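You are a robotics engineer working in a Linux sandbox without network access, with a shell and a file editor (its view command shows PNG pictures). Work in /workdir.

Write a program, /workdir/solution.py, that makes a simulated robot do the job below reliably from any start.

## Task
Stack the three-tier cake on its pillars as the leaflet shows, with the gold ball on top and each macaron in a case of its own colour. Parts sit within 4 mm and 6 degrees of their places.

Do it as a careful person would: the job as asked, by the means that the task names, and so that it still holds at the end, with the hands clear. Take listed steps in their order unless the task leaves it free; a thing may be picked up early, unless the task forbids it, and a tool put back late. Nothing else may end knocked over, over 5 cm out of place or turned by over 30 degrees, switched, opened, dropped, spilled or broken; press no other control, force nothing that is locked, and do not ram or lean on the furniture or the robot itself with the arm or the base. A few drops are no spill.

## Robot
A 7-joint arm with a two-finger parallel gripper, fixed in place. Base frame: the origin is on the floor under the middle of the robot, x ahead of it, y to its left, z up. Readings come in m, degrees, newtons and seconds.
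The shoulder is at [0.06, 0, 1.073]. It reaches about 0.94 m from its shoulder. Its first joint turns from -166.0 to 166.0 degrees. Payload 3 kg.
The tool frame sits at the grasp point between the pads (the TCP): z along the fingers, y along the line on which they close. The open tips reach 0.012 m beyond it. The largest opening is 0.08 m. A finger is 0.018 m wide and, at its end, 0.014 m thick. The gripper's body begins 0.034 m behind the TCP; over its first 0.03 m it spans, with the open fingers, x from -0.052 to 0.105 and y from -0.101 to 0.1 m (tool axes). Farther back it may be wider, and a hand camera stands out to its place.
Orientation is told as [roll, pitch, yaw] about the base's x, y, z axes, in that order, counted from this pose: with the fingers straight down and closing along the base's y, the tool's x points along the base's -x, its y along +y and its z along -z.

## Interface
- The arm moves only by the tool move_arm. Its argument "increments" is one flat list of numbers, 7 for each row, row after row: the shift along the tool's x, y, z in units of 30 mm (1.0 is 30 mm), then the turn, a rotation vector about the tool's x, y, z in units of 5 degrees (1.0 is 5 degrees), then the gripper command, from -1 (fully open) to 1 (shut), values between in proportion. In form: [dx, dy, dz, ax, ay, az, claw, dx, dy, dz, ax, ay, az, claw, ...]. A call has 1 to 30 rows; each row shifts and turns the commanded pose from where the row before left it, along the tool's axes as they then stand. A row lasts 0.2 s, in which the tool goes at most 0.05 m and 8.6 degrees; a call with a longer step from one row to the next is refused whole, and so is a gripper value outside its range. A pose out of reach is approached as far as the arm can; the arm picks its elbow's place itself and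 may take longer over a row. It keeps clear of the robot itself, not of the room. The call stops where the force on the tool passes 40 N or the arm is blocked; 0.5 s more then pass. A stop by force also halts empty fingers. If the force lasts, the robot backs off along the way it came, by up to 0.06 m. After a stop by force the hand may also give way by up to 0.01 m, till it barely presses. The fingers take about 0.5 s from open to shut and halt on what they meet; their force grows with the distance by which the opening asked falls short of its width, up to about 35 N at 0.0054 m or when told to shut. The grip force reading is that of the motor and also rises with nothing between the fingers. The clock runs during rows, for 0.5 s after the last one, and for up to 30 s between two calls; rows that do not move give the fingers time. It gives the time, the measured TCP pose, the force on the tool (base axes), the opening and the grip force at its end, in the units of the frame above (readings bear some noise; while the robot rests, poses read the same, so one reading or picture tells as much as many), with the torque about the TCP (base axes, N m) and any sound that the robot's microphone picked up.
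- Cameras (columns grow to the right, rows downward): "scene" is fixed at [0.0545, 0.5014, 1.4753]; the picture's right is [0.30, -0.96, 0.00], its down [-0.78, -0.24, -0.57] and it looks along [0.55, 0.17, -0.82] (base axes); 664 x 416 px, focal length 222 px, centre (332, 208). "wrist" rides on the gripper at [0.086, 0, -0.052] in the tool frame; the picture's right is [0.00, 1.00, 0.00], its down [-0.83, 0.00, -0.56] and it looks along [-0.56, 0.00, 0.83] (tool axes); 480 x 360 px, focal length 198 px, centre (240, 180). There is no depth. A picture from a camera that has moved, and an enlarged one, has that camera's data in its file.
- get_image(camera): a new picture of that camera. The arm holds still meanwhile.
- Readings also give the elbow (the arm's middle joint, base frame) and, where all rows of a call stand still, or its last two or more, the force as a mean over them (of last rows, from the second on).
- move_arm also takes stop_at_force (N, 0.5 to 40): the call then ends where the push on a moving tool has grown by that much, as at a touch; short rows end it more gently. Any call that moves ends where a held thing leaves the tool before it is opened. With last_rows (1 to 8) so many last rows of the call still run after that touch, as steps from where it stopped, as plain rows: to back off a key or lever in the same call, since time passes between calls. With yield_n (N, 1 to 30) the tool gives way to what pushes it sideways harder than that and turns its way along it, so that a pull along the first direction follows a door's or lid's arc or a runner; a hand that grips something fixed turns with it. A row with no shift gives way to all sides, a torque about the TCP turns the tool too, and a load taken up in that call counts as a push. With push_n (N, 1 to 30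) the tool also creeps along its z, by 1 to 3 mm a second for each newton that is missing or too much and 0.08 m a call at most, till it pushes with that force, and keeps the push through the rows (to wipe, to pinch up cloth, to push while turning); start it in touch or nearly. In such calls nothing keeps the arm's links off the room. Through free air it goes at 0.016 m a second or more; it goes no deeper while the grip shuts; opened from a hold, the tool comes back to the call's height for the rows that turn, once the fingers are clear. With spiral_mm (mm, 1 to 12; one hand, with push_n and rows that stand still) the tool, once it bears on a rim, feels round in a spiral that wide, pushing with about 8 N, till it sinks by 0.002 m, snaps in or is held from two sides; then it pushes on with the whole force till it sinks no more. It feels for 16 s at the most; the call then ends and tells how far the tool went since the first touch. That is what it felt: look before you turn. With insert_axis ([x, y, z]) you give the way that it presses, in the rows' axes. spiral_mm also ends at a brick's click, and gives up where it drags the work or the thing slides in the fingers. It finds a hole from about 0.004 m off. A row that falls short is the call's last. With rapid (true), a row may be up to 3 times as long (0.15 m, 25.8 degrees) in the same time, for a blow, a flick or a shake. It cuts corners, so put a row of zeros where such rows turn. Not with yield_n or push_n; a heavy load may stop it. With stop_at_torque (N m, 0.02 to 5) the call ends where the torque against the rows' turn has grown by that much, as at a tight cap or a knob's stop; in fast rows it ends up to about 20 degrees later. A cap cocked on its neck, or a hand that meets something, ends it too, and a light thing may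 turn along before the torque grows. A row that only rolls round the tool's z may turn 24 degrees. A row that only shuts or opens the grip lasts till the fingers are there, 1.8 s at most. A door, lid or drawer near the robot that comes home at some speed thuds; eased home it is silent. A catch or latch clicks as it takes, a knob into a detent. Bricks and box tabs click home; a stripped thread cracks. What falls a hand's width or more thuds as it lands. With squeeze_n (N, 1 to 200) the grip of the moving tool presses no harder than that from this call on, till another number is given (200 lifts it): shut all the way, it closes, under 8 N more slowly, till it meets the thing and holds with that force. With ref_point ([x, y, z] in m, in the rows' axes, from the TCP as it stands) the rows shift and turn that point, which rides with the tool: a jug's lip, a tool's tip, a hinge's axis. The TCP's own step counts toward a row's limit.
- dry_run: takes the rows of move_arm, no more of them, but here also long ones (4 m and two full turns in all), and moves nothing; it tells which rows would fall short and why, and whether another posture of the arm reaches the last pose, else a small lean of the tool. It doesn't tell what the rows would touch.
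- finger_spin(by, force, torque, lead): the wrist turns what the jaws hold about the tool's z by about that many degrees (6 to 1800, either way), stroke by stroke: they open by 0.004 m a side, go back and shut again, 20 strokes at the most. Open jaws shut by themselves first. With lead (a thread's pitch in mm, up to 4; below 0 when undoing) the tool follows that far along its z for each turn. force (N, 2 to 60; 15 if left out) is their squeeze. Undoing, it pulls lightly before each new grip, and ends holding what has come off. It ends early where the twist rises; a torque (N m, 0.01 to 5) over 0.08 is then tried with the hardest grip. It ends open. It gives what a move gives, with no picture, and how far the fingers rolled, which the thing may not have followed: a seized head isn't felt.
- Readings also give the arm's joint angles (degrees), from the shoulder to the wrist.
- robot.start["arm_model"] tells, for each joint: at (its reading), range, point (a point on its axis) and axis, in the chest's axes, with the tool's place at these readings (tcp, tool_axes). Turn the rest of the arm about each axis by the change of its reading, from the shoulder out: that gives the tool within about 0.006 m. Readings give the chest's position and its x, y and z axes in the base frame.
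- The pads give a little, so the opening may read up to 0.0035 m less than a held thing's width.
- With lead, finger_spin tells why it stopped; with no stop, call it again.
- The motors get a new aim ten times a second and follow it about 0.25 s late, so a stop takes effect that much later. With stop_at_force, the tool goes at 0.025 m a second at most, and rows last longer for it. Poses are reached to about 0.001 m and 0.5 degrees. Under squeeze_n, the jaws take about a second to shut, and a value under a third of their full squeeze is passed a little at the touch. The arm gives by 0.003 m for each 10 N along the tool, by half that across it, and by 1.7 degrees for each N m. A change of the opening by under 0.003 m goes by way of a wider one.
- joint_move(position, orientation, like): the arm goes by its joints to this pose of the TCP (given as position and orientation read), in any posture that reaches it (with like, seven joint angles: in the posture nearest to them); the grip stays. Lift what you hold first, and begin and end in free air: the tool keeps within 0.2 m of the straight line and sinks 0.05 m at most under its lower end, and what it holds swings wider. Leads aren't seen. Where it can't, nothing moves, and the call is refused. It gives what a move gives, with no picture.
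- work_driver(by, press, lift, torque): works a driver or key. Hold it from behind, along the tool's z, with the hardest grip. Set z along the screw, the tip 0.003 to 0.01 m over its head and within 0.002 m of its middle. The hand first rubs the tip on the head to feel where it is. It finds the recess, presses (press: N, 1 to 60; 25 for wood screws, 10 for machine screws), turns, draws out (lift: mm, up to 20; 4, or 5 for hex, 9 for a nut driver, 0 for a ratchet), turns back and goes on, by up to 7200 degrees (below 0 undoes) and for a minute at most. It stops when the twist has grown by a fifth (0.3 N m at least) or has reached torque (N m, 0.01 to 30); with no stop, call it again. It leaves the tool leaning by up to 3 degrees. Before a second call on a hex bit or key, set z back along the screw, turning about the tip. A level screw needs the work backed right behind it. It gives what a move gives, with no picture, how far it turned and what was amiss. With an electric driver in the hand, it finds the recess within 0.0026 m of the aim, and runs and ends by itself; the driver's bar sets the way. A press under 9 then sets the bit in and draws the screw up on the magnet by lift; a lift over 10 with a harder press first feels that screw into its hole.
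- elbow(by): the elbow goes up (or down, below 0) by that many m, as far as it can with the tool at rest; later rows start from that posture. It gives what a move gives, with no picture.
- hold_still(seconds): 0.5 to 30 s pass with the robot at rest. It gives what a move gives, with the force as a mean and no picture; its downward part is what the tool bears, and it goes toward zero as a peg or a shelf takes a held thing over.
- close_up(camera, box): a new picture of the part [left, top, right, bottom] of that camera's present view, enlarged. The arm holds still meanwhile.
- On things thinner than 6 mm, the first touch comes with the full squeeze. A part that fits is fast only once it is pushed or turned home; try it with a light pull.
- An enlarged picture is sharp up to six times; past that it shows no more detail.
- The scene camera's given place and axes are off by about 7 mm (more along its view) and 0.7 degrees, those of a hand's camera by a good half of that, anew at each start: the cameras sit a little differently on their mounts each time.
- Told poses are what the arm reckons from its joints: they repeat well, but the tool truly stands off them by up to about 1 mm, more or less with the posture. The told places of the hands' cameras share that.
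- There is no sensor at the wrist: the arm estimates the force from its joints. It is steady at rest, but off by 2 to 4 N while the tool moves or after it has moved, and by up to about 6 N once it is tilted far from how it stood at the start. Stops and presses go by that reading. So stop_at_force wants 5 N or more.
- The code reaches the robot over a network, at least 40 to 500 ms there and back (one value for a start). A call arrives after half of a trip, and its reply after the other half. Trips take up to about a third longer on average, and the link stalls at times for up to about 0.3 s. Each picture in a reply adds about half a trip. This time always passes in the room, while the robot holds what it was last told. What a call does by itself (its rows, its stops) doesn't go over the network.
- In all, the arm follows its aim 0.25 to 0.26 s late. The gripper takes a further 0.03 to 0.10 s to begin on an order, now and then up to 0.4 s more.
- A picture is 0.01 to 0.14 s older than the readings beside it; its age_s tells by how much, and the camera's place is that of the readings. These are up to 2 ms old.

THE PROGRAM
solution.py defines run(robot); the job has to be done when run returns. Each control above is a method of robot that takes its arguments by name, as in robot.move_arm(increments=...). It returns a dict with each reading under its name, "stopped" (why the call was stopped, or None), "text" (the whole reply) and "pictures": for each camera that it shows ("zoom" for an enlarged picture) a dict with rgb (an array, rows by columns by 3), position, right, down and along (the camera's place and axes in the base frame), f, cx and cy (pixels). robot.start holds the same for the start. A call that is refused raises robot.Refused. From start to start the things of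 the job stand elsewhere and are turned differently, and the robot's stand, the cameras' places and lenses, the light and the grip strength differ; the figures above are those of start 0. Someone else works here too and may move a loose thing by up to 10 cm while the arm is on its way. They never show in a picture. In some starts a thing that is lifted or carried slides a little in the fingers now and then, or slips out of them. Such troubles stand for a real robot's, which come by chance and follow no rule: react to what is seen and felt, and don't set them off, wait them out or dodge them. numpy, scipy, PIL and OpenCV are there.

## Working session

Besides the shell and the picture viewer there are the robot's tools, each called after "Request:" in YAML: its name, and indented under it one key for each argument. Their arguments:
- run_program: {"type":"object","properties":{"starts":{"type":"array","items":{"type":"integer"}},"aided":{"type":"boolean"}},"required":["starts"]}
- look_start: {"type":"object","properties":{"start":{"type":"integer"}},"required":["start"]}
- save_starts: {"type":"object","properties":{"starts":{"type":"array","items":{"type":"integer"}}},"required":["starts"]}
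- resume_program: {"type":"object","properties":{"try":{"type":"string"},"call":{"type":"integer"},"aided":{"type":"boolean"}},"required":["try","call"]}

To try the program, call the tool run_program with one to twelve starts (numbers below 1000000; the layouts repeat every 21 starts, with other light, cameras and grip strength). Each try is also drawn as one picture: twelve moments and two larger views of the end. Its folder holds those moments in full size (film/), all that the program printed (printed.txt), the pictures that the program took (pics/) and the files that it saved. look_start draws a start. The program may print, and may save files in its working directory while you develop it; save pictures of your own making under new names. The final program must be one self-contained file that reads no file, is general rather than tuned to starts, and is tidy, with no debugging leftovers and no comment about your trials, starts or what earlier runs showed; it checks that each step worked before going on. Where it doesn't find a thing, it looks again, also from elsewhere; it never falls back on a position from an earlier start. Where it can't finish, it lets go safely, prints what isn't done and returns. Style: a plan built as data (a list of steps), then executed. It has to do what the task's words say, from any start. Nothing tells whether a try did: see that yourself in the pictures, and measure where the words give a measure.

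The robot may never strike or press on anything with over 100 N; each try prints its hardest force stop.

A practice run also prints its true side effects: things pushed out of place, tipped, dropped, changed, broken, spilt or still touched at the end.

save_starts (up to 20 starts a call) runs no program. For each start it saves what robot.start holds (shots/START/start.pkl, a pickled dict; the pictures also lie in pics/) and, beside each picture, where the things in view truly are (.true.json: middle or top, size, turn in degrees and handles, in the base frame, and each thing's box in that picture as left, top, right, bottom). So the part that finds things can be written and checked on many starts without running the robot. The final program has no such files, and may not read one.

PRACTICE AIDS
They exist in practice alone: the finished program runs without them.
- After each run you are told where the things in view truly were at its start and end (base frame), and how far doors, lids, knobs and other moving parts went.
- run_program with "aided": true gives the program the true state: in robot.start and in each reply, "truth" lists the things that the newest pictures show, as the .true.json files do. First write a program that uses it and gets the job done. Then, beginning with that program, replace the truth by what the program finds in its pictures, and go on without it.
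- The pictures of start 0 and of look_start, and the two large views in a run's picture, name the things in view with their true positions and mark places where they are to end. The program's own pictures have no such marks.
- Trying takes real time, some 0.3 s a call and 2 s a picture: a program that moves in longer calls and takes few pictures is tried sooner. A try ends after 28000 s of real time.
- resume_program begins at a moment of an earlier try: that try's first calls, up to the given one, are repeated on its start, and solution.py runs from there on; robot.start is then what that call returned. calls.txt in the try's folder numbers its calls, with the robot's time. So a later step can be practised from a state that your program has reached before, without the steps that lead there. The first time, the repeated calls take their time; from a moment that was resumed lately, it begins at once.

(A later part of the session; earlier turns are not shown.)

```bash
cd /workdir; head -c 29000 src/70_job.py
```

```text
# -------------------------------------------------------------------------------------------- plan

@dataclass(frozen=True)
class Step:
    """Put a part on a tier: its seat is in that tier's frame, and it sinks into the seat by the depth."""
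    label: str
    shape: Shape
    base: Tier
    seat: Pose
    depth: float


def make_plan(cases):
    """The leaflet's steps in their order; the sockets far from the robot are filled first."""
    def storey(base, pillar, tier):
        pillars = [Step(f"{pillar.name} {k} into the {base.name}", pillar, base, base.socket_floors[socket], base.socket_depth)
                   for k, socket in enumerate((0, 1, 3, 2), 1)]
        height = base.height - base.socket_depth + pillar.length - tier.CUP_DEPTH
        return pillars + [Step(f"{tier.name} onto the {pillar.name}s", tier, base, Pose(height * Z), tier.CUP_DEPTH)]

    return [
        *(Step(f"{colour} macaron into case {k}", MACARONS[colour], BOTTOM, Pose(place), BOTTOM.CASE_DEPTH)
          for k, (colour, place) in enumerate(cases, 1)),
        *storey(BOTTOM, LONG, MIDDLE),
        *storey(MIDDLE, SHORT, TOP),
        Step("gold ball into the top tier", BALL, TOP, TOP.socket_floors[0], TOP.socket_depth),
    ]


# --------------------------------------------------------------------------------------------- job

class Job:
    ATTEMPTS, SEARCHES = 8, 3
    SURVEY = [(0.0, -0.05, 0.08, 36), (0.2, -0.02, 0.08, 36), (0.28, 0.0, 0.0, 18), (0.1, 0.08, 0.0, 18),
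              (-0.1, 0.08, 0.0, 18), (-0.27, 0.1, 0.0, 18), (-0.38, -0.08, 0.0, 18)]
    NUDGES = 1e-3 * np.array([(0, 0, 0), (2, 0, 0), (-2, 0, 0), (0, 2, 0), (0, -2, 0), (4, 0, 0), (-4, 0, 0)])

    def __init__(self, robot):
        self.robot, self.scene = robot, Scene(robot.start)
        self.hand = Hand(robot, self.scene)
        self.arm, self.failures = self.hand.arm, 0
        self.taken_from = self.held_in_view = None

    def seat(self, step):
        return self.scene.tier(step.base).pose @ step.seat

    # Finding things

    def cake_guesses(self):
        for picture in self.robot.start["pictures"].values():
            yield from spot_cake(View(picture, Lens(np.median(picture["rgb"].reshape(-1, 3), axis=0))), self.scene.counter)
        for direction in (0, 45, 90, -45, -90):
            yield from spot_cake(self.hand.view_from_above(SHOULDER + 0.5 * heading(direction)), self.scene.counter)

    def find_cake(self):
        """The bottom tier's rough pose, with its first socket the farthest, and an enlarged view of it from above."""
        for guess in self.cake_guesses():
            view = self.hand.view_from_above(guess)
            for centre in spot_cake(view, self.scene.counter):
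                self.hand.lens.white = counter_colour(view, centre)
                view = self.hand.close_up(Thing(BOTTOM, Pose(centre)))
                for pose in spot_sockets(BOTTOM, view, Map(centre + BOTTOM.height * Z, 0.12, 0.001), 0.25):
                    return max(BOTTOM.variants(pose), key=lambda variant: apart(variant(X), SHOULDER)), view
        raise Trouble("the bottom tier isn't in sight")

    def socket_views(self, cake):
        views = []
        for side, pitch, back, height in ((0, 30, 0.0, 0.26), (0, -12, 0.22, 0.26), (0, 0, 0.09, 0.125), (-85, 10, 0.1, 0.26),
                                          (-85, 0, 0.08, 0.125), (90, 10, 0.1, 0.26), (90, 0, 0.08, 0.125), (170, 0, 0.12, 0.2)):
            yaw = azimuth(cake.p) + side
            with suppress(NoWay):
                self.hand.travel(camera_at(cake((BOTTOM.height + height) * Z) - back * heading(yaw), hand_axes(yaw, pitch)))
                views.append(self.hand.close_up(Thing(SOCKETS, cake)))
        return views

    def survey(self):
        """Calibrates the camera and notes what stands where."""
        scene, self.hand.lens.mount = self.scene, Pose()
        cake, overhead = self.find_cake()
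        scene.built = [Thing(BOTTOM, cake)]
        scene.built[0].pose = calibrate(self.hand.lens, self.socket_views(cake), cake)
        scene.counter, scene.cases = scene.cake.p[2], read_cases(overhead, scene.cake)
        outward, height = heading(azimuth(scene.cake.p)), 0.46 - 0.03 * (self.failures % 3)
        views = [self.hand.view_from_above(scene.cake.p + left * np.cross(Z, outward) + beyond * outward, height - drop, pitch)
                 for left, beyond, drop, pitch in self.SURVEY]
        leaflet = find_leaflet(views, scene.cake)
        scene.fixtures = LEAFLET.solids(leaflet) if leaflet else []
        for view in views:
            scene.note_rack(view)
        scene.note_edges(views)
        for view in views:
            scene.note(view)

    def search(self, shape):
        """Looks over the counter, beginning under the hand, till all parts of a shape are accounted for."""
        scene, here = self.scene, flat(self.arm.pose.p) + self.scene.counter * Z
        for point in [here] + sorted(scene.districts(), key=lambda district: apart(district, here)):
            if not scene.missing(shape):
                return
            views = []
            for offset in 0.12 * heading(azimuth(point) + np.array([60, 180, 300]) + 40 * self.failures):
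                with suppress(NoWay):
                    views.append(self.hand.view_from_above(point + offset, 0.42))
                    scene.note(views[-1])
            for thing in scene.strays(shape, views, point) if scene.missing(shape) and len(views) > 1 else []:
                if scene.missing(shape):
                    scene.loose.append(thing)
                    self.examine(thing)

    def examine(self, thing):
        """Measures a part in an odd pose from two sides and gives the last view, or forgets it if it isn't there."""
        views, solids = [], self.scene.solids(thing)
        with suppress(NoWay):
            for slant in (18.0, 35.0):
                self.hand.look_at(thing, 0.16 + thing.shape.size, slant, views[-1].pose.p if views else None)
                views.append(self.hand.close_up(thing, 0.04))
            pose, support = measure_stray(thing.shape, views, thing.pose, solids, 3)
            above_counter = pose(thing.shape.skin)[:, 2].min() > self.scene.counter - 0.005
            if support > thing.shape.sure and above_counter and self.scene.admit(thing, pose, views):
                return views[-1]
        self.scene.forget(thing)
        return None

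    def remeasure(self, thing, views, least):
        """Corrects a loose part's pose, and tells whether the last view shows so much of it there."""
        solids = self.scene.solids(thing)
        pose, _ = measure_loose(thing.shape, views, thing.pose, solids, 0.0045)
        _, support = Gauge(thing.shape, views[-1:], solids).fit(pose, (1, 1, 1, 1, 1, 1), (0.0012,))
        return support > least and self.scene.admit(thing, pose, views[:1])

    def locate(self, shape):
        """A part of this shape, measured from close by, and the view of it; one that lies in the way comes first."""
        scene = self.scene
        for _ in range(10):
            self.search(shape)
            if not scene.parts(shape):
                break
            guess = min(scene.parts(shape), key=lambda thing: (
                thing in scene.racked, apart(thing.middle, scene.cake.p) > BOTTOM.BOARD, apart(thing.middle, SHOULDER)))
            try:
                self.hand.look_at(guess, 0.16 + shape.size)
            except NoWay:
                scene.forget(guess)
                continue
            scene.note(self.hand.picture())
            for thing in [thing for thing in scene.parts(shape) if apart(thing.middle, guess.middle) < 0.012]:
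                view = self.hand.close_up(thing)
                view = view if self.remeasure(thing, [view], shape.plain + 0.02 * self.failures) else self.examine(thing)
                if view:
                    return thing, view
        raise Lost(f"no {shape.name} is in sight")

    def find_feet(self, thing):
        """Turns the top tier's pose to where its feet are; only low views show them."""
        views = []
        for _ in range(3):
            self.hand.look_at(thing, 0.2, 76.0, views[-1].pose.p if views else None)
            views.append(self.hand.close_up(thing))
            thing.pose, support = measure_feet(thing.shape, views, thing.pose, self.scene.solids(thing))
            if support > 0.5 and len(views) > 1:
                return
        raise Trouble("the top tier's feet aren't clear in the pictures")

    def track(self, base):
        """The pose of a tier of the cake, seen from over it; where the whole cake has been moved, that is noted."""
        solids = self.scene.solids(base) + self.hand.load.solids
        pose, support = Gauge(base.shape, [self.hand.close_up(base)], solids).fit(base.pose, (2.5, 2.5, 0.5, 0.2, 0.2, 1.0))
        if support > 0.45:
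            return pose
        gauge = Gauge(BOTTOM, [self.hand.view_from_above(self.scene.cake.p, 0.42)])
        rough = gauge.changed(self.scene.cake, gauge.search(self.scene.cake, (span(120, 4), span(120, 4), [0], [0], [0], [0]), 0.004))
        start = gauge.search(rough, (span(6, 2), span(6, 2), [0], [0], [0], span(44, 2)), 0.0015)
        pose, support = gauge.fit(rough, (10, 10, 0, 0, 0, 40), start=start)
        if support > 0.45 and apart(pose.p, self.scene.cake.p) > 0.003:
            self.scene.carry(self.scene.built, pose)
        raise Trouble(f"the {base.shape.name} isn't clear where it was")

    # Picking up

    def grip_costs(self, grips, shape, poses, solids):
        """The cost of each grip (second axis) on a part in each pose (first axis) and at each of its turns (third axis)."""
        hands = [variant @ grip.pose for pose in poses for grip in grips for variant in shape.variants(pose)]
        return self.hand.rate(hands, grips[0].opening, solids).reshape(len(poses), len(grips), -1) + [[grip.risk] for grip in grips]

    def pair_costs(self, grips, shape, poses, targets, solids):
        """Like grip_costs, with the cost of putting the part in the handiest of the targets added."""
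        there = self.grip_costs(grips, shape, targets, solids).min(axis=(0, 2))
        return self.grip_costs(grips, shape, poses, solids) + there[:, None]

    def choose_grips(self, thing, grips, targets):
        """The grips, best first, by which a part can be taken and put in one of the targets; after failures, others get their turn."""
        costs = self.pair_costs(grips, thing.shape, [thing.pose], targets, self.scene.solids(thing)).ravel()
        grips = thing.shape.all_of(grips)
        costs += 0.5 * self.hand.detour([thing.pose @ grip.pose for grip in grips])
        costs += np.random.default_rng(self.failures).uniform(0, max(self.failures - 1, 0), len(costs))
        return [grips[k] for k in cheapest(costs, 6)]

    def reach_for(self, thing, view, grips):
        """Brings the open fingers round a part in one of the grips, looking once more on the way, and gives that grip."""
        shape, arm = thing.shape, self.arm

        def before(grip, height):
            return (thing.pose @ grip.pose.shifted(grip.lead_in)).shifted(height * thing.way_out)

        if not grips:
            raise Trouble("the fingers have no room round it")
        try:
            grip = grips[self.hand.travel(*(before(grip, shape.hover) for grip in grips))]
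        except NoWay:
            self.hand.barred += [thing.pose @ grip.pose for grip in grips]
            raise
        arm.set_opening(grip.opening, squeeze_n=200)
        if not self.remeasure(thing, [view, self.hand.close_up(thing)], 0.7 * shape.sure):
            raise Trouble("it is no longer where it was")
        arm.move([before(grip, shape.hover)])
        arm.feel_to(before(grip, 0.0))
        if isinstance(shape, UpperTier):
            arm.move([before(grip, 0.0)], rest=2)
            if Gauge(self.hand.seen_as(shape), [self.hand.picture()]).fit(thing.pose, (1, 1, 1, 1, 1, 1), (0.0015,))[1] < 0.4:
                raise Trouble("it is no longer where it was")
            arm.feel_to(thing.pose @ grip.pose, 0.01)
        return grip

    def grasp(self, thing, view, grips):
        arm, grip = self.arm, self.reach_for(thing, view, grips)
        in_hand = Thing(thing.shape, arm.pose.inverse @ thing.pose)
        arm.squeeze(grip.squeeze)
        if not -0.006 < arm.opening - grip.width < 0.005:
            raise Trouble("the fingers didn't close on it")
        self.scene.forget(thing)
        self.hand.held, self.hand.grip, arm.held_width, self.taken_from = in_hand, grip, arm.opening, thing.pose

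    def pick_up(self, thing, view, grips):
        """Takes a part and lifts it till it is clear of any hole."""
        self.grasp(thing, view, grips)
        lifts = np.outer(np.arange(0.045, 0.08, 0.01), thing.way_out)
        clear = clearance(thing.pose(thing.shape.skin) + lifts[:, None], self.scene.solids()) > 0.008
        start = self.arm.aim
        self.arm.move([start.shifted(0.012 * thing.way_out)], 0.03)
        self.arm.move([start.shifted(lifts[clear.argmax()])], 0.06, rest=2)
        self.hand.come_inland()
        self.measure_held()

    def measure_held(self):
        """Corrects the pose of the part in the hand; a pillar slides along its own axis, and a stick held crosswise is half hidden."""
        held, guess, view = self.hand.held, self.hand.load.pose, self.hand.close_up(self.hand.load)
        along = np.copysign(1, guess.axis @ view.tool.axis) * guess.axis if isinstance(held.shape, Pillar) else view.tool.axis
        gauge = Gauge(self.hand.seen_as(held.shape), [view], frame=swing(view.tool.axis, along) @ view.tool.R, pivot=held.pose.inverse.p)
        pose, support = gauge.fit(guess, held.shape.play)
        if held.shape is not BALL or angle_between(held.pose.axis, -Z) < 50:
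            slid, slid_support = gauge.fit(gauge.hunt(guess, held.shape.slides), held.shape.play)
            pose, support = (slid, slid_support) if slid_support > support + 0.03 else (pose, support)
        pose = pose if support > 0.45 else guess
        held.pose, self.held_in_view = self.arm.pose.inverse @ pose, view.pose.inverse @ pose

    def recall_held(self):
        """Takes the held part to be where the camera last had it; the ball's thin stick is only clear against the counter."""
        self.hand.held.pose = self.arm.pose.inverse @ self.hand.picture().pose @ self.held_in_view

    # Putting down

    def hover_over(self, targets, height):
        """Takes the held part over the handiest of some poses and their turns, and gives that pose."""
        held = self.hand.held
        targets = [variant for target in targets for variant in held.shape.variants(target)]
        hands = [target @ held.pose.inverse for target in targets]
        order = cheapest(self.hand.rate(hands, self.hand.grip.release, self.scene.solids()) + 0.3 * self.hand.detour(hands), 5)
        return targets[order[self.hand.travel(*(hands[k].shifted(height * Z) for k in order))]]

    def lower(self, target, depth):
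        """Lowers the held part till it is in the target pose or meets something, and tells whether it is there."""
        arm, shape, goal = self.arm, self.hand.held.shape, target @ self.hand.held.pose.inverse
        arm.move([goal.shifted(max(arm.aim.p[2] - goal.p[2], depth + 0.008) * Z)], 0.06)
        if arm.touch(goal.shifted((depth + 0.004) * Z), 7.0):
            return False
        if depth < 0.02:
            arm.touch(goal.shifted(-0.002 * Z), 7.0, 0.01)
            return arm.pose.p[2] - goal.p[2] < max(0.003, 0.3 * depth)
        arm.touch(goal.shifted((depth - 0.014) * Z), 7.0, 0.012)
        if arm.pose.p[2] - goal.p[2] > depth - 0.009:
            return False
        arm.set_opening(0.0, squeeze_n=4)
        arm.touch(goal, 7.0)
        return True

    def let_go(self):
        """Opens the fingers round the held part, draws them off, and gives the part."""
        arm, thing, grip = self.arm, self.hand.load, self.hand.grip
        self.hand.held, arm.held_width = None, 0.0
        arm.set_opening(grip.release)
        arm.move([arm.aim.shifted(thing.pose.R @ grip.lead_in + 0.001 * Z)], 0.02)
        self.hand.rise(0.012, 0.04)
        self.hand.rise(thing.shape.hover, 0.1)
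        arm.set_opening(FULL_OPENING)
        return thing

    def put_down(self, places):
        """Leaves the held part on the counter in one of the poses."""
        place = self.hover_over(places, 0.03)
        self.measure_held()
        self.lower(place, 0.006)
        self.scene.loose.append(self.let_go())

    def set_aside(self):
        """Leaves the held part on a free spot of the counter, or a tier where it was taken."""
        shape = self.hand.held.shape
        rests = [spin(yaw) @ shape.resting for yaw in range(0, 360, 45)] + [Pose()] * isinstance(shape, Pillar)
        places = [Pose(spot) @ rest for spot in self.scene.free_spots(self.hand.load) for rest in rests]
        self.put_down([self.taken_from] if isinstance(shape, Tier) else places)

    # Moving parts on the counter

    def move_on_counter(self, thing, view, seat, turns, keep_off=()):
        """Puts a part down where, and turned so that, a grip that can seat it is possible."""
        shape, solids = thing.shape, self.scene.solids(thing)
        places = [upright(spot, yaw) @ shape.resting for spot in self.scene.free_spots(thing, keep_off) for yaw in turns]
        costs = self.pair_costs(shape.grips, shape, places, [seat], solids).min(axis=(1, 2)) + np.linspace(0, 1, len(places))
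        places = [places[k] @ tip for k in cheapest(costs, 8) for tip in shape.tips]
        if not places:
            raise Trouble(f"there is no room to put the {shape.name} down")
        self.pick_up(thing, view, self.choose_grips(thing, shape.spare_grips, places))
        self.put_down(places)

    def slides(self, thing, places, costs, solids):
        """Pairs of a place and the best grip that slides a tier there past the solids, the best first."""
        plans, totals = [], []
        for k in cheapest(costs, 60):
            stages = [thing.pose.toward(places[k], share) for share in np.linspace(0, 1, 7)]
            grips = thing.shape.sliding_grips(thing.pose, places[k], -self.scene.front.R[:, 1])
            efforts = [grip.risk + self.hand.rate([thing.pose @ grip.pose.shifted(grip.lead_in)] + [stage @ grip.pose for stage in stages],
                                                  grip.opening, solids).max() for grip in grips]
            plans += [(places[k], grips[best]) for best in cheapest(efforts, 1)]
            totals += [costs[k] + efforts[best] for best in cheapest(efforts, 1)]
        return [plans[k] for k in np.argsort(totals)]

    def slides_to_edge(self, thing, seat, solids):
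        """Slides after which a tier overhangs the counter so that a grip can seat it, best with free counter behind and beside it."""
        scene, start, shape = self.scene, thing.pose, thing.shape
        spots = scene.front([(along, shape.tuck - 0.017, 0.0) for along in scene.front.inverse(start.p)[0] + span(0.27, 0.015)])
        spots = spots[(scene.side.inverse(spots)[:, 1] > shape.rim) & scene.can_slide(thing, spots, solids)]
        places = [upright(spot, start.yaw + by) for spot in spots for by in shape.twists]
        if not places:
            return []
        costs = self.pair_costs(shape.grips, shape, places, [seat], solids).min(axis=(1, 2))
        costs = (costs + [3 * apart(place.p, seat.p) + place.gap(start)[1] / 90 for place in places]).reshape(len(spots), -1)
        room = clearance(spots[:, None] + 0.1 * scene.front.R[:, 1] + 0.01 * Z, solids, 0.15) - shape.rim
        costs += 40 * (np.maximum(0.06 - room, 0) + np.maximum(0.13 - scene.side.inverse(spots)[:, 1], 0))[:, None]
        costs[costs > np.sort(costs, axis=1)[:, :3][:, -1:]] = np.inf
        return self.slides(thing, places, costs.ravel(), solids)

    def slide_aside(self, thing, lane, margin, seat):
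        """The best slide that takes a tier out of a lane, to a place from which it can later be got to the edge, or None."""
        scene, solids = self.scene, self.scene.solids(thing)
        spots = Map(thing.pose.p, 0.25, 0.015).points.reshape(-1, 3)
        room = clearance(spots[:, None] + 0.02 * Z, solids + lane, 0.2) - thing.shape.rim
        fit = (room > margin) & (scene.inland(spots) > 0.038) & scene.can_slide(thing, spots, solids)
        costs = (4 * np.linalg.norm(spots - thing.pose.p, axis=1) + 4 * np.linalg.norm(spots - seat.p, axis=1)
                 - 30 * np.minimum(room, 0.04) - 20 * np.minimum(scene.inland(spots), 0.07))
        plans = self.slides(thing, [upright(spot, thing.pose.yaw) for spot in spots[fit]], costs[fit], solids)
        for place, grip in plans[:8]:
            overshot = Thing(thing.shape, place.shifted(0.015 * heading(azimuth(place.p))))
            if self.slides_to_edge(overshot, seat, scene.solids(*scene.loose)):
                return place, grip
        return None

    def slide(self, thing, view, place, grip):
        """Slides a tier over the counter to a place."""
        (self.push if isinstance(thing.shape, PushedTier) else self.draw)(thing, view, place, grip)

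    def push(self, thing, view, place, grip):
        self.reach_for(thing, view, [grip])
        self.arm.touch(place @ grip.pose, 18.0)
        thing.pose = self.arm.pose @ grip.pose.inverse
        self.arm.move([self.arm.aim.shifted(thing.pose.R @ grip.lead_in)], 0.03)
        self.hand.rise(thing.shape.hover, 0.1)
        self.arm.set_opening(FULL_OPENING)

    def draw(self, thing, view, place, grip):
        self.grasp(thing, view, [grip])
        for stage in (thing.pose.toward(place, 0.7), place):
            hand = (stage @ self.hand.held.pose.inverse).p
            turned = turn(Z, stage.yaw - self.hand.load.pose.yaw) @ self.arm.aim.R
            self.arm.move([Pose([*hand[:2], self.arm.aim.p[2]], turned)], 0.05, rest=2)
            self.measure_held()
        self.scene.loose.append(self.let_go())

    def lanes(self, thing, seat):
        """For each of some slides to the counter's edge past the fixed things, the solids that the tier and the hand sweep."""
        lanes = {}
        for place, grip in self.slides_to_edge(thing, seat, self.scene.solids(*self.scene.loose)):
            stages = [thing.pose.toward(place, share) for share in np.linspace(0, 1, 12)]
            hands = [Block(stage @ grip.pose, (-0.025, -0.1, -0.09), (0.025, 0.1, -0.03)) for stage in stages]
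            lanes.setdefault(tuple(place.p), solids_of(Thing(thing.shape, stage) for stage in stages) + hands)
        return list(lanes.values())

    def clear_way(self, thing, view, seat):
        """Moves the loose part that is most in a tier's way to the counter's edge, or the tier to where it has a way."""
        others, lanes = [other for other in self.scene.loose if other is not thing], self.lanes(thing, seat)
        if not lanes and (plan := self.slide_aside(thing, [], 0.012, seat)):
            return self.slide(thing, view, *plan)
        if others and lanes:
            other, view = self.locate(min(others, key=lambda other: clearance(other.pose(other.shape.skin), lanes[0], 1.0)).shape)
            higher_seat = seat.shifted(0.1 * Z)
            if not isinstance(other.shape, Tier):
                return self.move_on_counter(other, view, higher_seat, [other.pose.yaw], lanes[0])
            for margin, lane in itertools.product((0.022, 0.012), lanes):
                if plan := self.slide_aside(other, lane, margin, higher_seat):
                    self.slide(other, view, *plan)
                    return self.locate(other.shape)
        raise Trouble("it has no free way to the counter's edge")

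    # Seating

    def place(self, step):
        """Puts the held part into its seat, feeling round for it if it meets an edge."""
        base, height = self.scene.tier(step.base), step.depth + step.shape.headroom
        seat = base.pose.inverse @ self.hover_over([self.seat(step)], height)
        for nudge in self.NUDGES[:step.shape.tries] @ turn(Z, bearing(self.arm.aim.R[:, 0])).T:
            (self.recall_held if step.shape is BALL else self.measure_held)()
            target = (self.track(base) @ seat).shifted(nudge)
            if self.lower(target, step.depth):
                self.let_go()
                return
            self.arm.move([self.arm.aim.shifted(0.005 * Z), (target @ self.hand.held.pose.inverse).shifted(height * Z)], 0.06, rest=2)
        raise Trouble("it doesn't go into its seat")

    def sits(self, step, thing, distance, lean):
        """Whether a part is so near its seat; a seated ball's stick is hidden, and so is its lean."""
        off = np.linalg.norm(self.seat(step).inverse(thing.middle) - step.shape.middle)
        return off < distance and abs(wrap(thing.pose.lean, 180 if step.shape.reversible else 360)) < (45 if step.shape is BALL else lean)

    def inspect(self, step):
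        """Looks from up to three sides whether the part sits in its seat; if so, it counts as built."""
        shape, thing = step.shape, Thing(step.shape, self.seat(step))
        self.scene.loose.append(thing)
        distance, slant, margin = (0.15, 20.0, 0.04) if shape is BALL else (0.14 + shape.size, 45.0, 0.025)
        if shape is BALL:
            self.hand.look_at(thing, distance, slant)
        views, solids = [self.hand.close_up(thing, margin)], self.scene.solids(thing)
        for _ in range(2):
            self.hand.look_at(thing, distance, slant, views[-1].pose.p)
            views.append(self.hand.close_up(thing, margin))
            thing.pose, support = Gauge(shape, views, solids).fit(self.seat(step), (3, 3, 3, 3, 3, 2))
            if shape is BALL:
                thing.pose = find_stick(views, thing.pose, solids)
            if support > 0.8 * shape.sure and self.sits(step, thing, 0.0036, 5.0):
                self.scene.forget(thing)
                self.scene.built.append(thing)
                return
        raise Trouble("it doesn't sit right")

    def fetch(self, step):
        """Picks a part up in a grip that can seat it, unless it lies in its seat; where there is no such grip, it is moved first."""
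        shape, seat = step.shape, self.seat(step)
        for _ in range(6):
            thing, view = self.locate(shape)
            if shape is TOP:
                self.find_feet(thing)
            if self.sits(step, thing, 0.0028, 3.5):
                return self.scene.forget(thing)
            if grips := self.choose_grips(thing, shape.grips, [seat]):
                return self.pick_up(thing, view, grips)
            if not isinstance(shape, Tier):
                self.move_on_counter(thing, view, seat, range(0, 360, 30))
            elif plans := self.slides_to_edge(thing, seat, self.scene.solids(thing)):
                self.slide(thing, view, *plans[0])
            else:
                self.clear_way(thing, view, seat)
        raise Trouble("there is no way to grip it")

    # Carrying out the plan

    def do(self, step):
        if self.hand.held and (self.hand.held.shape is not step.shape or step.shape is BALL or self.failures % 2 == 0):
            self.set_aside()
        if not self.hand.held:
            self.fetch(step)
        if self.hand.held:
            self.place(step)
        self.inspect(step)

    def recover(self, trouble):
        """Gets the hand clear of whatever it was at."""
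        if isinstance(trouble, Slipped):
            self.hand.held, self.arm.held_width = None, 0.0
        if self.hand.held:
            self.hand.rise(0.02)
        else:
            self.arm.set_opening(self.arm.opening + 0.007)
            if angle_between(self.arm.aim.axis, -Z) > 80:
                self.arm.move([self.arm.aim @ Pose(-0.035 * Z)], 0.03)
            self.hand.rise(0.06)
            self.arm.set_opening(FULL_OPENING)
        self.hand.settle()

    def attempt(self, label, action, *arguments):
        """Tries an action till it works, and tells whether it did."""
        troubles, self.hand.barred = [], []
        while len(troubles) < self.ATTEMPTS and sum(isinstance(trouble, Lost) for trouble in troubles) < self.SEARCHES:
            self.failures = len(troubles)
            try:
                if troubles:
                    self.recover(troubles[-1])
                action(*arguments)
                return True
            except (Trouble, ValueError, self.robot.Refused) as trouble:
                print(f"{label}: {trouble}")
                troubles.append(trouble)
        with suppress(Trouble, self.robot.Refused):
            self.recover(troubles[-1])
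        return False

    def withdraw(self):
        """Puts down whatever is still held and takes the hand away from the cake."""
        if self.hand.held:
            self.set_aside()
        self.hand.travel(*(Pose(flat(SHOULDER) + 0.3 * heading(yaw) + 1.08 * Z, hand_axes(yaw)) for yaw in (0, -30, 30)))


def run(robot):
    job = Job(robot)
    plan = make_plan(job.scene.case
```

```bash
cd /workdir; tail -c +29001 src/70_job.py
```

```text
s) if job.attempt("survey", job.survey) else None
    while plan and job.attempt(plan[0].label, job.do, plan[0]):
        plan.pop(0)
    job.attempt("withdrawing", job.withdraw)
    if plan is None:
        print("Nothing is done: the things on the counter weren't found.")
    else:
        print("Not done: " + "; ".join(step.label for step in plan) if plan else "The cake is stacked.")
```

```bash
cd /workdir; cat src/25_models.py
```

```text
# ------------------------------------------------------------------------------------------ shapes

@dataclass(frozen=True, eq=False)
class Grip:
    """A way to hold a part across a width, with the hand's pose and the offset it comes from in the part's frame.

    The fingers come at one opening and let go at another. A risk marks a grip that is only taken where the others are awkward.
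    """
    pose: Pose
    width: float
    opening: float
    release: float
    squeeze: float
    lead_in: tuple = (0.0, 0.0, 0.0)
    risk: float = 0.0

    def moved(self, by):
        return replace(self, pose=by @ self.pose, lead_in=by.R @ self.lead_in)


def pinch(height, pitch, depth=0.003):
    """The hand in a part's frame, with the pads' middle on the part's axis."""
    axes = hand_axes(0.0, pitch)
    return Pose(height * Z - depth * axes[:, 2], axes)


class Shape:
    """A kind of thing, of which the job has a count.

    Drums (radius, bottom, top, rounding) enclose it. Turns about its axis leave it the same, and so does turning it
    over where it is reversible. A part is seated in one of its grips; its spare grips only serve to move it on the
    counter, where it is let go in one of its tips and then lies as in its resting pose. In the hand it may be off by
    its play, or have slid. Once dropped, it is sought by its colour, width and core, in any of its attitudes, till a
    sure share of its edges is seen; where a plain share shows at the first glance, one view is enough.
    """
    name, count, drums, turns, reversible = "", 1, (), range(0, 360, 15), False
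    middle, size, resting, tips, grips, spare_grips = np.zeros(3), 0.0, Pose(), [Pose()], (), ()
    colour, width, core, attitudes, sure, plain = "", 0.0, np.zeros(1), (), 0.85, 0.92
    play, slides = (1, 1, 2, 1, 1.5, 1), (3, 0, 6, 0, 7, 0)
    speed, hover, headroom, tries = 0.18, 0.05, 0.022, 7

    @cached_property
    def symmetries(self):
        sides = [Pose()] + [Pose(2 * self.middle, turn(Y, 180))] * self.reversible
        return [side @ spin(yaw) for side in sides for yaw in self.turns]

    def variants(self, pose):
        return [pose @ symmetry for symmetry in self.symmetries]

    def centred(self, point, attitude):
        return Pose(point, attitude) @ Pose(-self.middle)

    def lookalikes(self, pose):
        """Other poses that may be taken for this one at first sight."""
        return [self.centred(pose(self.middle), attitude) for attitude in self.attitudes]

    def all_of(self, grips):
        return [grip.moved(symmetry) for grip in grips for symmetry in self.symmetries]

    def solids(self, pose):
        return [Drum(pose, *drum) for drum in self.drums]

    @cached_property
    def skin(self):
        return np.vstack([circle(radius - (rounding if z in (bottom, top) else 0), z, 24 if radius > 0.03 else 8)
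                          for radius, bottom, top, rounding in self.drums
                          for z in np.linspace(bottom, top, 3 + int((top - bottom) / 0.02))])

    @cached_property
    def flesh(self):
        """Points well inside the first drum."""
        radius, bottom, top, _ = self.drums[0]
        inset = min(0.4 * radius, 0.006)
        return np.vstack([circle(share * (radius - inset), z, 8) for share in (0.4, 0.85)
                          for z in np.linspace(bottom + 1.3 * inset, top - 1.3 * inset, 7)])


class Macaron(Shape):
    RADIUS, HEIGHT = 0.0207, 0.024
    SHELL = [(0.012, 0.012), (0.0165, 0.0108), (0.0202, 0.0075), (RADIUS, 0.0049), (0.0201, 0.0032)]
    BODY = revolved([(radius, 0.012 + side * z) for radius, z in SHELL for side in (-1, 1)])
    drums, middle, size, width = [(RADIUS, 0.0, HEIGHT, 0.007)], HEIGHT / 2 * Z, 0.024, 2 * RADIUS
    count, reversible, sure, headroom, play = 2, True, 0.92, 0.04, (2, 1, 2, 1.5, 3, 1.5)
    attitudes = [pointing(axis) for axis in directions(90)[:45]]

    def __init__(self, colour):
        self.name, self.colour = f"{colour} macaron", colour
        self.grips = [Grip(pinch(0.0075 + 0.0127 * np.cos(np.radians(45 - abs(pitch))), pitch), self.width, 0.058, 0.051, 12)
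                      for pitch in range(-50, 51, 10)]
        self.spare_grips = self.grips + [Grip(pinch(self.HEIGHT / 2 + lift, pitch, 0.006), self.width, 0.05, 0.049, 12, risk=1.0)
                                         for pitch in range(-90, 91, 15) for lift in (0.0, 0.005)]
        self.spare_grips += [self.rolled_grip(pitch, roll).moved(spin(yaw))
                             for pitch in range(-35, 36, 5) for roll in (-12, 12) for yaw in (0, 5, 10)]
        self.tips = [Pose(), self.centred(0.02 * Z, turn(Y, 35))]

    def rolled_grip(self, pitch, roll):
        """The hand leaning over one finger, which just clears the counter."""
        axes = hand_axes(0.0, pitch) @ turn(X, roll)
        pose = Pose(self.middle - 0.009 * axes[:, 2], axes)
        return Grip(pose.shifted((0.001 - pose(finger_skin(0.05))[:, 2].min()) * Z), self.width, 0.05, 0.049, 12, risk=3.0)

    def edges(self, view, pose):
        outline, eye = outline_edge(view, pose, self.BODY, "colour"), pose.inverse(view.pose.p) - self.middle
        radius, z = self.SHELL[-1]
        filling = circle_edge(view, pose, self.middle + np.sign(eye[2]) * z * Z, radius, "colour")
        facing = np.sum(unit(flat(filling.points)) * unit(eye + self.middle - filling.points), axis=1) > 0.45
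        return [outline.where(np.abs(outline.points[:, 2] - self.middle[2]) > 0.0045),
                filling.where(facing & (view.pixel_size(pose.p) < 0.0005))]


class Pillar(Shape):
    count, reversible, sure, plain = 4, True, 0.8, 0.8
    play, slides = (0.15, 1, 2, 1, 1.5, 1), (0, 0, 14, 0, 7, 0)

    def __init__(self, name, radius, length, colour):
        self.name, self.radius, self.length, self.colour = name, radius, length, colour
        self.drums, self.middle, self.size = [(radius, 0.0, length, 0.003)], length / 2 * Z, length / 2
        self.width, self.core = 2 * radius, np.linspace(-1, 1, 9) * (length / 2 - radius)
        self.body = revolved([(radius - 0.002, 0.0), (radius, 0.003), (radius, length - 0.003), (radius - 0.002, length)])
        self.resting = Pose(radius * Z, turn(Y, 90)) @ Pose(-self.middle)
        self.grips = [self.grip(pinch(length - 0.019 + abs(pitch) * 1e-4, pitch)) for pitch in (0, -15, 15, -25, 25, -35, -45)]
        self.grips += [self.shallow_grip(length - 0.022, pitch) for pitch in (-45, 65)]
        self.spare_grips = [self.shallow_grip(share * length, pitch) for share in (0.25, 0.5, 0.75) for pitch in (-90, -75, -60, -45, 65)]

    def lookalikes(self, pose):
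        return [pose @ Pose(shift * Z) for shift in span(0.04, 0.004)]

    def grip(self, pose, risk=0.0):
        return Grip(pose, 2 * self.radius, 2 * self.radius + 0.013, 2 * self.radius + 0.01, 25, risk=risk)

    def shallow_grip(self, height, pitch):
        """A grip that keeps the fingers' corners off the counter on which the pillar lies."""
        along, across, _ = np.abs(heading(pitch))
        return self.grip(pinch(height, pitch, FINGER_TIP + (0.0013 + 0.009 * along - self.radius) / across), 1.5)

    def edges(self, view, pose):
        ends = [circle_edge(view, pose, z * Z, self.radius - 0.002, "colour", 1, 32) for z, side in ((0.0, -1), (self.length, 1))
                if side * unit(view.pose.p - pose(z * Z)) @ pose.axis > 0.4]
        return [outline_edge(view, pose, self.body, "colour", 120)] + ends


class Ball(Shape):
    RADIUS, CENTRE, STICK = 0.016, 0.056, 0.003
    name, colour, middle, size, width = "gold ball", "gold", CENTRE * Z, 0.06, 2 * RADIUS
    drums = [(RADIUS, CENTRE - RADIUS, CENTRE + RADIUS, RADIUS), (STICK, 0.0, CENTRE, 0.002)]
    STICK_BODY = revolved([(0.0015, 0.0), (STICK - 0.0001, 0.004), (STICK - 0.0001, CENTRE - RADIUS + 0.004)])
    play, slides, tries = (2, 1, 3, 3, 3, 3), (3, 0, 6, 0, 18, 0), 3
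    resting = Pose(RADIUS * Z, turn(Y, 76.0)) @ Pose(-CENTRE * Z)
    attitudes = [turn(Z, yaw) @ turn(Y, tilt) for tilt in (0, 55, 76, 100, 130, 180) for yaw in range(0, 360, 10 if tilt % 180 else 360)]

    def __init__(self):
        """The hand camera can tell how the stick slants only in a grip that is nearly in line with it."""
        self.grips = [self.grip(pinch(self.CENTRE, pitch, 0.005), 2.0 * (pitch < -35)) for pitch in range(0, -41, -5)]
        self.spare_grips = []
        for yaw, pitch in itertools.product(range(0, 360, 10), (-26, -13, 0, 13, 26, 35, 44)):
            for depth, risk in ((0.005, 0.0), (0.008, 2.0)):
                pose = self.resting.inverse @ spin(yaw) @ pinch(self.RADIUS, pitch, depth)
                if clearance(np.outer(np.linspace(0.0, 0.04, 21), Z), finger_solids(pose, 2 * self.RADIUS)) > self.STICK + 0.0005:
                    self.spare_grips.append(self.grip(pose, risk))
                    break

    def grip(self, pose, risk=0.0):
        return Grip(pose, 2 * self.RADIUS, 0.043, 0.041, 20, risk=risk)

    def edges(self, view, pose):
        eye, radius = pose.inverse(view.pose.p) - self.middle, self.RADIUS - 0.0003
        share = radius / np.linalg.norm(eye)
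        rim = self.middle + radius * circle(np.sqrt(1 - share ** 2), share, 60) @ swing(Z, eye).T
        stick = outline_edge(view, pose, self.STICK_BODY, "light", 450)
        return [outline_edge(view, pose, rim, "colour", 60), stick.where((stick.points[:, 2] < 0.001) | (np.arange(450) % 9 == 0))]


class Tier(Shape):
    """A cake with gold-ringed sockets in its top."""
    turns, attitudes, sure, plain = range(0, 360, 90), [turn(Z, yaw) for yaw in range(0, 90, 5)], 0.7, 0.7

    def __init__(self, name, radius, height, socket_circle, ring, socket_depth):
        self.name, self.radius, self.height, self.ring, self.socket_depth = name, radius, height, ring, socket_depth
        self.sockets = circle(socket_circle, height, 4 if socket_circle else 1)
        self.socket_floors = [Pose(socket - socket_depth * Z) for socket in self.sockets]
        self.middle, self.drums = height / 2 * Z, [(socket_circle + 0.02, height - 0.001, height, 0.0)]

    def socket_edges(self, view, pose):
        if unit(view.pose.p - pose(self.height * Z)) @ pose.axis < 0.3:
            return []
        return [circle_edge(view, pose, centre, radius, "warm", falls, 32)
                for centre in self.sockets for radius, falls in zip(self.ring, (-1, 1))]

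    edges = socket_edges


class BottomTier(Tier):
    BOARD, BOARD_TOP = 0.148, 0.012
    CASE_CIRCLE, CASE_RADIUS, CASE_DEPTH = 0.1173, 0.025, 0.006

    def __init__(self, *measures):
        super().__init__(*measures)
        self.size = self.BOARD
        self.drums = [(self.BOARD, 0.0, self.BOARD_TOP, 0.0), (self.radius, 0.0, self.height, 0.003)]

    def edges(self, view, pose):
        board = revolved([(self.BOARD, 0.0), (self.BOARD, self.BOARD_TOP)], 180)
        return self.socket_edges(view, pose) + [outline_edge(view, pose, board, "gold", 160)]


class UpperTier(Tier):
    """A cake on a plate that has a rim of sixteen flats, and four cups for feet.

    Only the plate is touched. It is carried with a finger under it that reaches in to a tuck from its axis, or as near
    to that as the feet allow. For that it is first slid to the counter's edge, and may be turned by one of its twists.
    """
    RIM_BOTTOM, RIM_TOP, RIM_WALL, FLAT, CUP_DEPTH = 0.016, 0.0299, 0.003, 22.5, 0.016
    speed, hover, twists = 0.12, 0.055, (0.0,)
    play, slides = (2, 1, 2, 3, 3, 1.5), (3, 1, 3, 5, 5, 1.5)

    def __init__(self, *measures, colour, rim, foot, foot_circle, tuck):
        super().__init__(*measures)
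        self.colour, self.width = colour, 2 * self.radius
        self.rim, self.size, self.foot, self.feet, self.tuck = rim, rim + 0.005, foot, circle(foot_circle, 0.0, 4), tuck
        self.drums = [(foot_circle + foot, 0.0, self.RIM_BOTTOM, 0.0), (rim, self.RIM_BOTTOM, self.RIM_TOP, 0.0),
                      (self.radius, self.RIM_BOTTOM, self.height, 0.005)]
        self.cake = revolved([(self.radius, self.RIM_TOP)] + [
            (self.radius - inset, self.height - drop) for inset, drop in ((0, 0.005), (0.0015, 0.0015), (0.005, 0))], 90)
        self.grips = [self.level_grip(direction, side) for direction in range(0, 90, 15) for side in (0, 180)]

    def level_grip(self, direction, side):
        """The hand level, one finger under the plate and one on its rim."""
        axes = turn(Z, direction - 90) @ turn(X, -90) @ hand_axes(side)
        for short in np.arange(0.0, 0.006, 0.0005):
            pose = Pose((self.tuck + short + FINGER_TIP) * heading(direction) + (self.RIM_BOTTOM + self.RIM_TOP) / 2 * Z, axes)
            if clearance(self.feet + 0.01 * Z, finger_solids(pose, self.RIM_TOP - self.RIM_BOTTOM)) > self.foot + 0.0028:
                break
        return Grip(pose, self.RIM_TOP - self.RIM_BOTTOM, 0.023, 0.022, 200, 0.03 * heading(direction), 500 * short)

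    def cake_edge(self, view, pose):
        outline = outline_edge(view, pose, self.cake, "colour", 160)
        return outline.where(outline.points[:, 2] > self.RIM_TOP + 0.003)

    def edges(self, view, pose):
        wall = circle_edge(view, pose, self.RIM_BOTTOM * Z, self.rim, "colour", 1, 120)
        facing = np.sum(unit(flat(wall.points)) * unit(pose.inverse(view.pose.p) - wall.points), axis=1) > 0.25
        return self.socket_edges(view, pose) + [wall.where(facing), self.cake_edge(view, pose)] + [
            circle_edge(view, pose, self.RIM_TOP * Z, radius, "light", falls, 120)
            for radius, falls in ((self.rim, 1), (self.rim - self.RIM_WALL, -1))]


class DrawnTier(UpperTier):
    """An upper tier that is heavy enough to stay level while it is drawn along by its rim."""
    LEAN, BITE, twists = 20.0, 0.0095, span(75, 7.5)

    @cached_property
    def spare_grips(self):
        return [self.rim_grip(side).moved(spin(direction - 90)) for direction in np.arange(self.FLAT / 2, 360, self.FLAT) for side in (0, 180)]

    def rim_grip(self, side):
        """The hand astride the rim, leaning outward so that the inner finger clears the cake."""
        axes, slope = turn(X, -self.LEAN) @ hand_axes(side), np.radians(self.LEAN)
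        width, along = (self.RIM_WALL + self.BITE * np.sin(slope)) / np.cos(slope), axes[:, 2]
        inner_edge = np.array([0.0, self.rim - self.RIM_WALL, self.RIM_TOP])
        pose = Pose(inner_edge + (width / 2 + 0.0008) * np.cross(X, along) + (self.BITE - FINGER_TIP) * along, axes)
        return Grip(pose, width, width + 0.004, width + 0.004, 14, (0.0, 0.016 * np.tan(slope) - 0.003, 0.016))

    def sliding_grips(self, start, place, outward):
        """The rim grips on the leading side; on a short way that is the side toward the counter's edge."""
        way = place.p - start.p + 0.03 * outward
        askew = [max(angle_between(flat(end.R @ grip.pose.p), way) for end in (start, place)) for grip in self.spare_grips]
        return [replace(grip, risk=np.square(angle / 40)) for grip, angle in zip(self.spare_grips, askew) if angle < 60]


class PushedTier(UpperTier):
    """A light upper tier, which would tip in a rim grip and is pushed instead."""
    SPREAD, TOUCH_HEIGHT = 0.05, 0.0215
    STANCES = ((0, 0, 0.0), (0, -15, 0.0), (0, 8, 0.5), (180, 10, 0.5), (180, 25, 0.5), (180, 35, 0.5))

    def sliding_grips(self, start, place, outward):
        """The open fingers behind the rim, with the corners of their tips against it; a roll lifts one end of the hand."""
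        way, grips = unit(flat(start.inverse(place.p))), []
        touch = self.TOUCH_HEIGHT * Z - np.sqrt(self.rim ** 2 - (self.SPREAD / 2) ** 2) * way
        for (side, pitch, risk), roll in itertools.product(self.STANCES, (0, -9, 9)):
            axes = turn(way, roll) @ hand_axes(bearing(way) + side, pitch)
            corner = axes @ [0.009 if side else -0.009, 0.0, FINGER_TIP]
            grips.append(Grip(Pose(touch - corner, axes), self.SPREAD, self.SPREAD, self.SPREAD, 0, -0.008 * way, risk + abs(roll) / 6))
        return grips


class Feet(Shape):
    """The cups under an upper tier's plate."""

    def __init__(self, tier):
        self.tier, self.middle = tier, tier.middle
        self.foot = revolved([(tier.foot, 0.0), (tier.foot, tier.RIM_BOTTOM + 0.001)], 36)

    def solids(self, pose):
        return self.tier.solids(pose)[1:] + [Drum(pose @ Pose(foot), self.tier.foot, 0.0, 0.02) for foot in self.tier.feet]

    def edges(self, view, pose):
        return [outline_edge(view, pose, self.foot + foot, "colour", 60) for foot in self.tier.feet]


class Profile(Feet):
    """An upper tier as it is seen from the side."""

    def edges(self, view, pose):
        tier = self.tier
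        plate = revolved([(tier.rim, tier.RIM_BOTTOM), (tier.rim, tier.RIM_TOP)], 90)
        return super().edges(view, pose) + [outline_edge(view, pose, plate, "colour", 160), tier.cake_edge(view, pose)]


class Rack(Shape):
    """The wooden block that holds the pillars, long ones in one row and short ones in the other."""
    LOW, HIGH, FLOOR = (-0.112, -0.046, 0.0), (0.112, 0.046, 0.031), 0.006
    COLUMNS, ROW = (-0.046, 0.0, 0.046, 0.092), 0.027
    name, middle, size = "rack", 0.03 * Z, 0.13

    def solids(self, pose):
        return [Block(pose, self.LOW, self.HIGH)]

    def edges(self, view, pose):
        return [outline_edge(view, pose, self.solids(Pose())[0].corners, "wood", 160)]

    def stock(self):
        return [(shape, Pose([x, side * self.ROW, self.FLOOR])) for shape, side in ((LONG, -1), (SHORT, 1)) for x in self.COLUMNS]


class Leaflet(Shape):
    """A leaning sheet: x runs along its foot and y up its face."""
    WIDTH, HEIGHT = 0.42, 0.33

    def solids(self, pose):
        return [Block(pose, (-self.WIDTH / 2, 0.0, -0.12), (self.WIDTH / 2, self.HEIGHT, 0.0))]

    def edges(self, view, pose):
        sheet = np.array([(x * self.WIDTH / 2, y, 0.0) for x in (-1, 1) for y in (0.008, 0.2)])
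        edge = outline_edge(view, pose, sheet, "light", 200)
        return [edge.where(np.abs(edge.points[:, 0]) > self.WIDTH / 2 - 1e-6)]


class Brink(Shape):
    """A stretch of the counter's edge: x runs along it and y inward."""

    def __init__(self, first, last):
        self.points = np.outer(np.linspace(first, last, 160), X)

    def edges(self, view, pose):
        along = unit(view.project(pose(self.points + 1e-3 * X)) - view.project(pose(self.points)))
        return [Edge(view, self.points, along[:, ::-1] * [-1, 1], "faint")]


MACARONS = {colour: Macaron(colour) for colour in ("pink", "teal", "yellow")}
LONG, SHORT = Pillar("long pillar", 0.008, 0.110, "white"), Pillar("short pillar", 0.007, 0.092, "yellow")
BOTTOM, SOCKETS = (kind("bottom tier", 0.09, 0.072, 0.0467, (0.0094, 0.0116), 0.060) for kind in (BottomTier, Tier))
MIDDLE = DrawnTier("middle tier", 0.06, 0.068, 0.034, (0.0084, 0.0106), 0.048,
                   colour="white", rim=0.082, foot=0.0125, foot_circle=0.0467, tuck=0.0635)
TOP = PushedTier("top tier", 0.037, 0.060, 0.0, (0.0044, 0.0066), 0.040,
                 colour="blue", rim=0.058, foot=0.0115, foot_circle=0.034, tuck=0.044)
BALL, RACK, LEAFLET = Ball(), Rack(), Leaflet()


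@dataclass(eq=False)
class Thing:
    shape: Shape
    pose: Pose

    @property
    def middle(self):
        return self.pose(self.shape.middle)

    @property
    def solids(self):
        return self.shape.solids(self.pose)

    @property
    def may_stand_in_hole(self):
        return self.shape in (LONG, SHORT, BALL) and self.pose.lean < 25

    @property
    def way_out(self):
        """The direction in which it is lifted."""
        return self.pose.axis if self.may_stand_in_hole else Z


def solids_of(things):
    return [solid for thing in things for solid in thing.solids]
```

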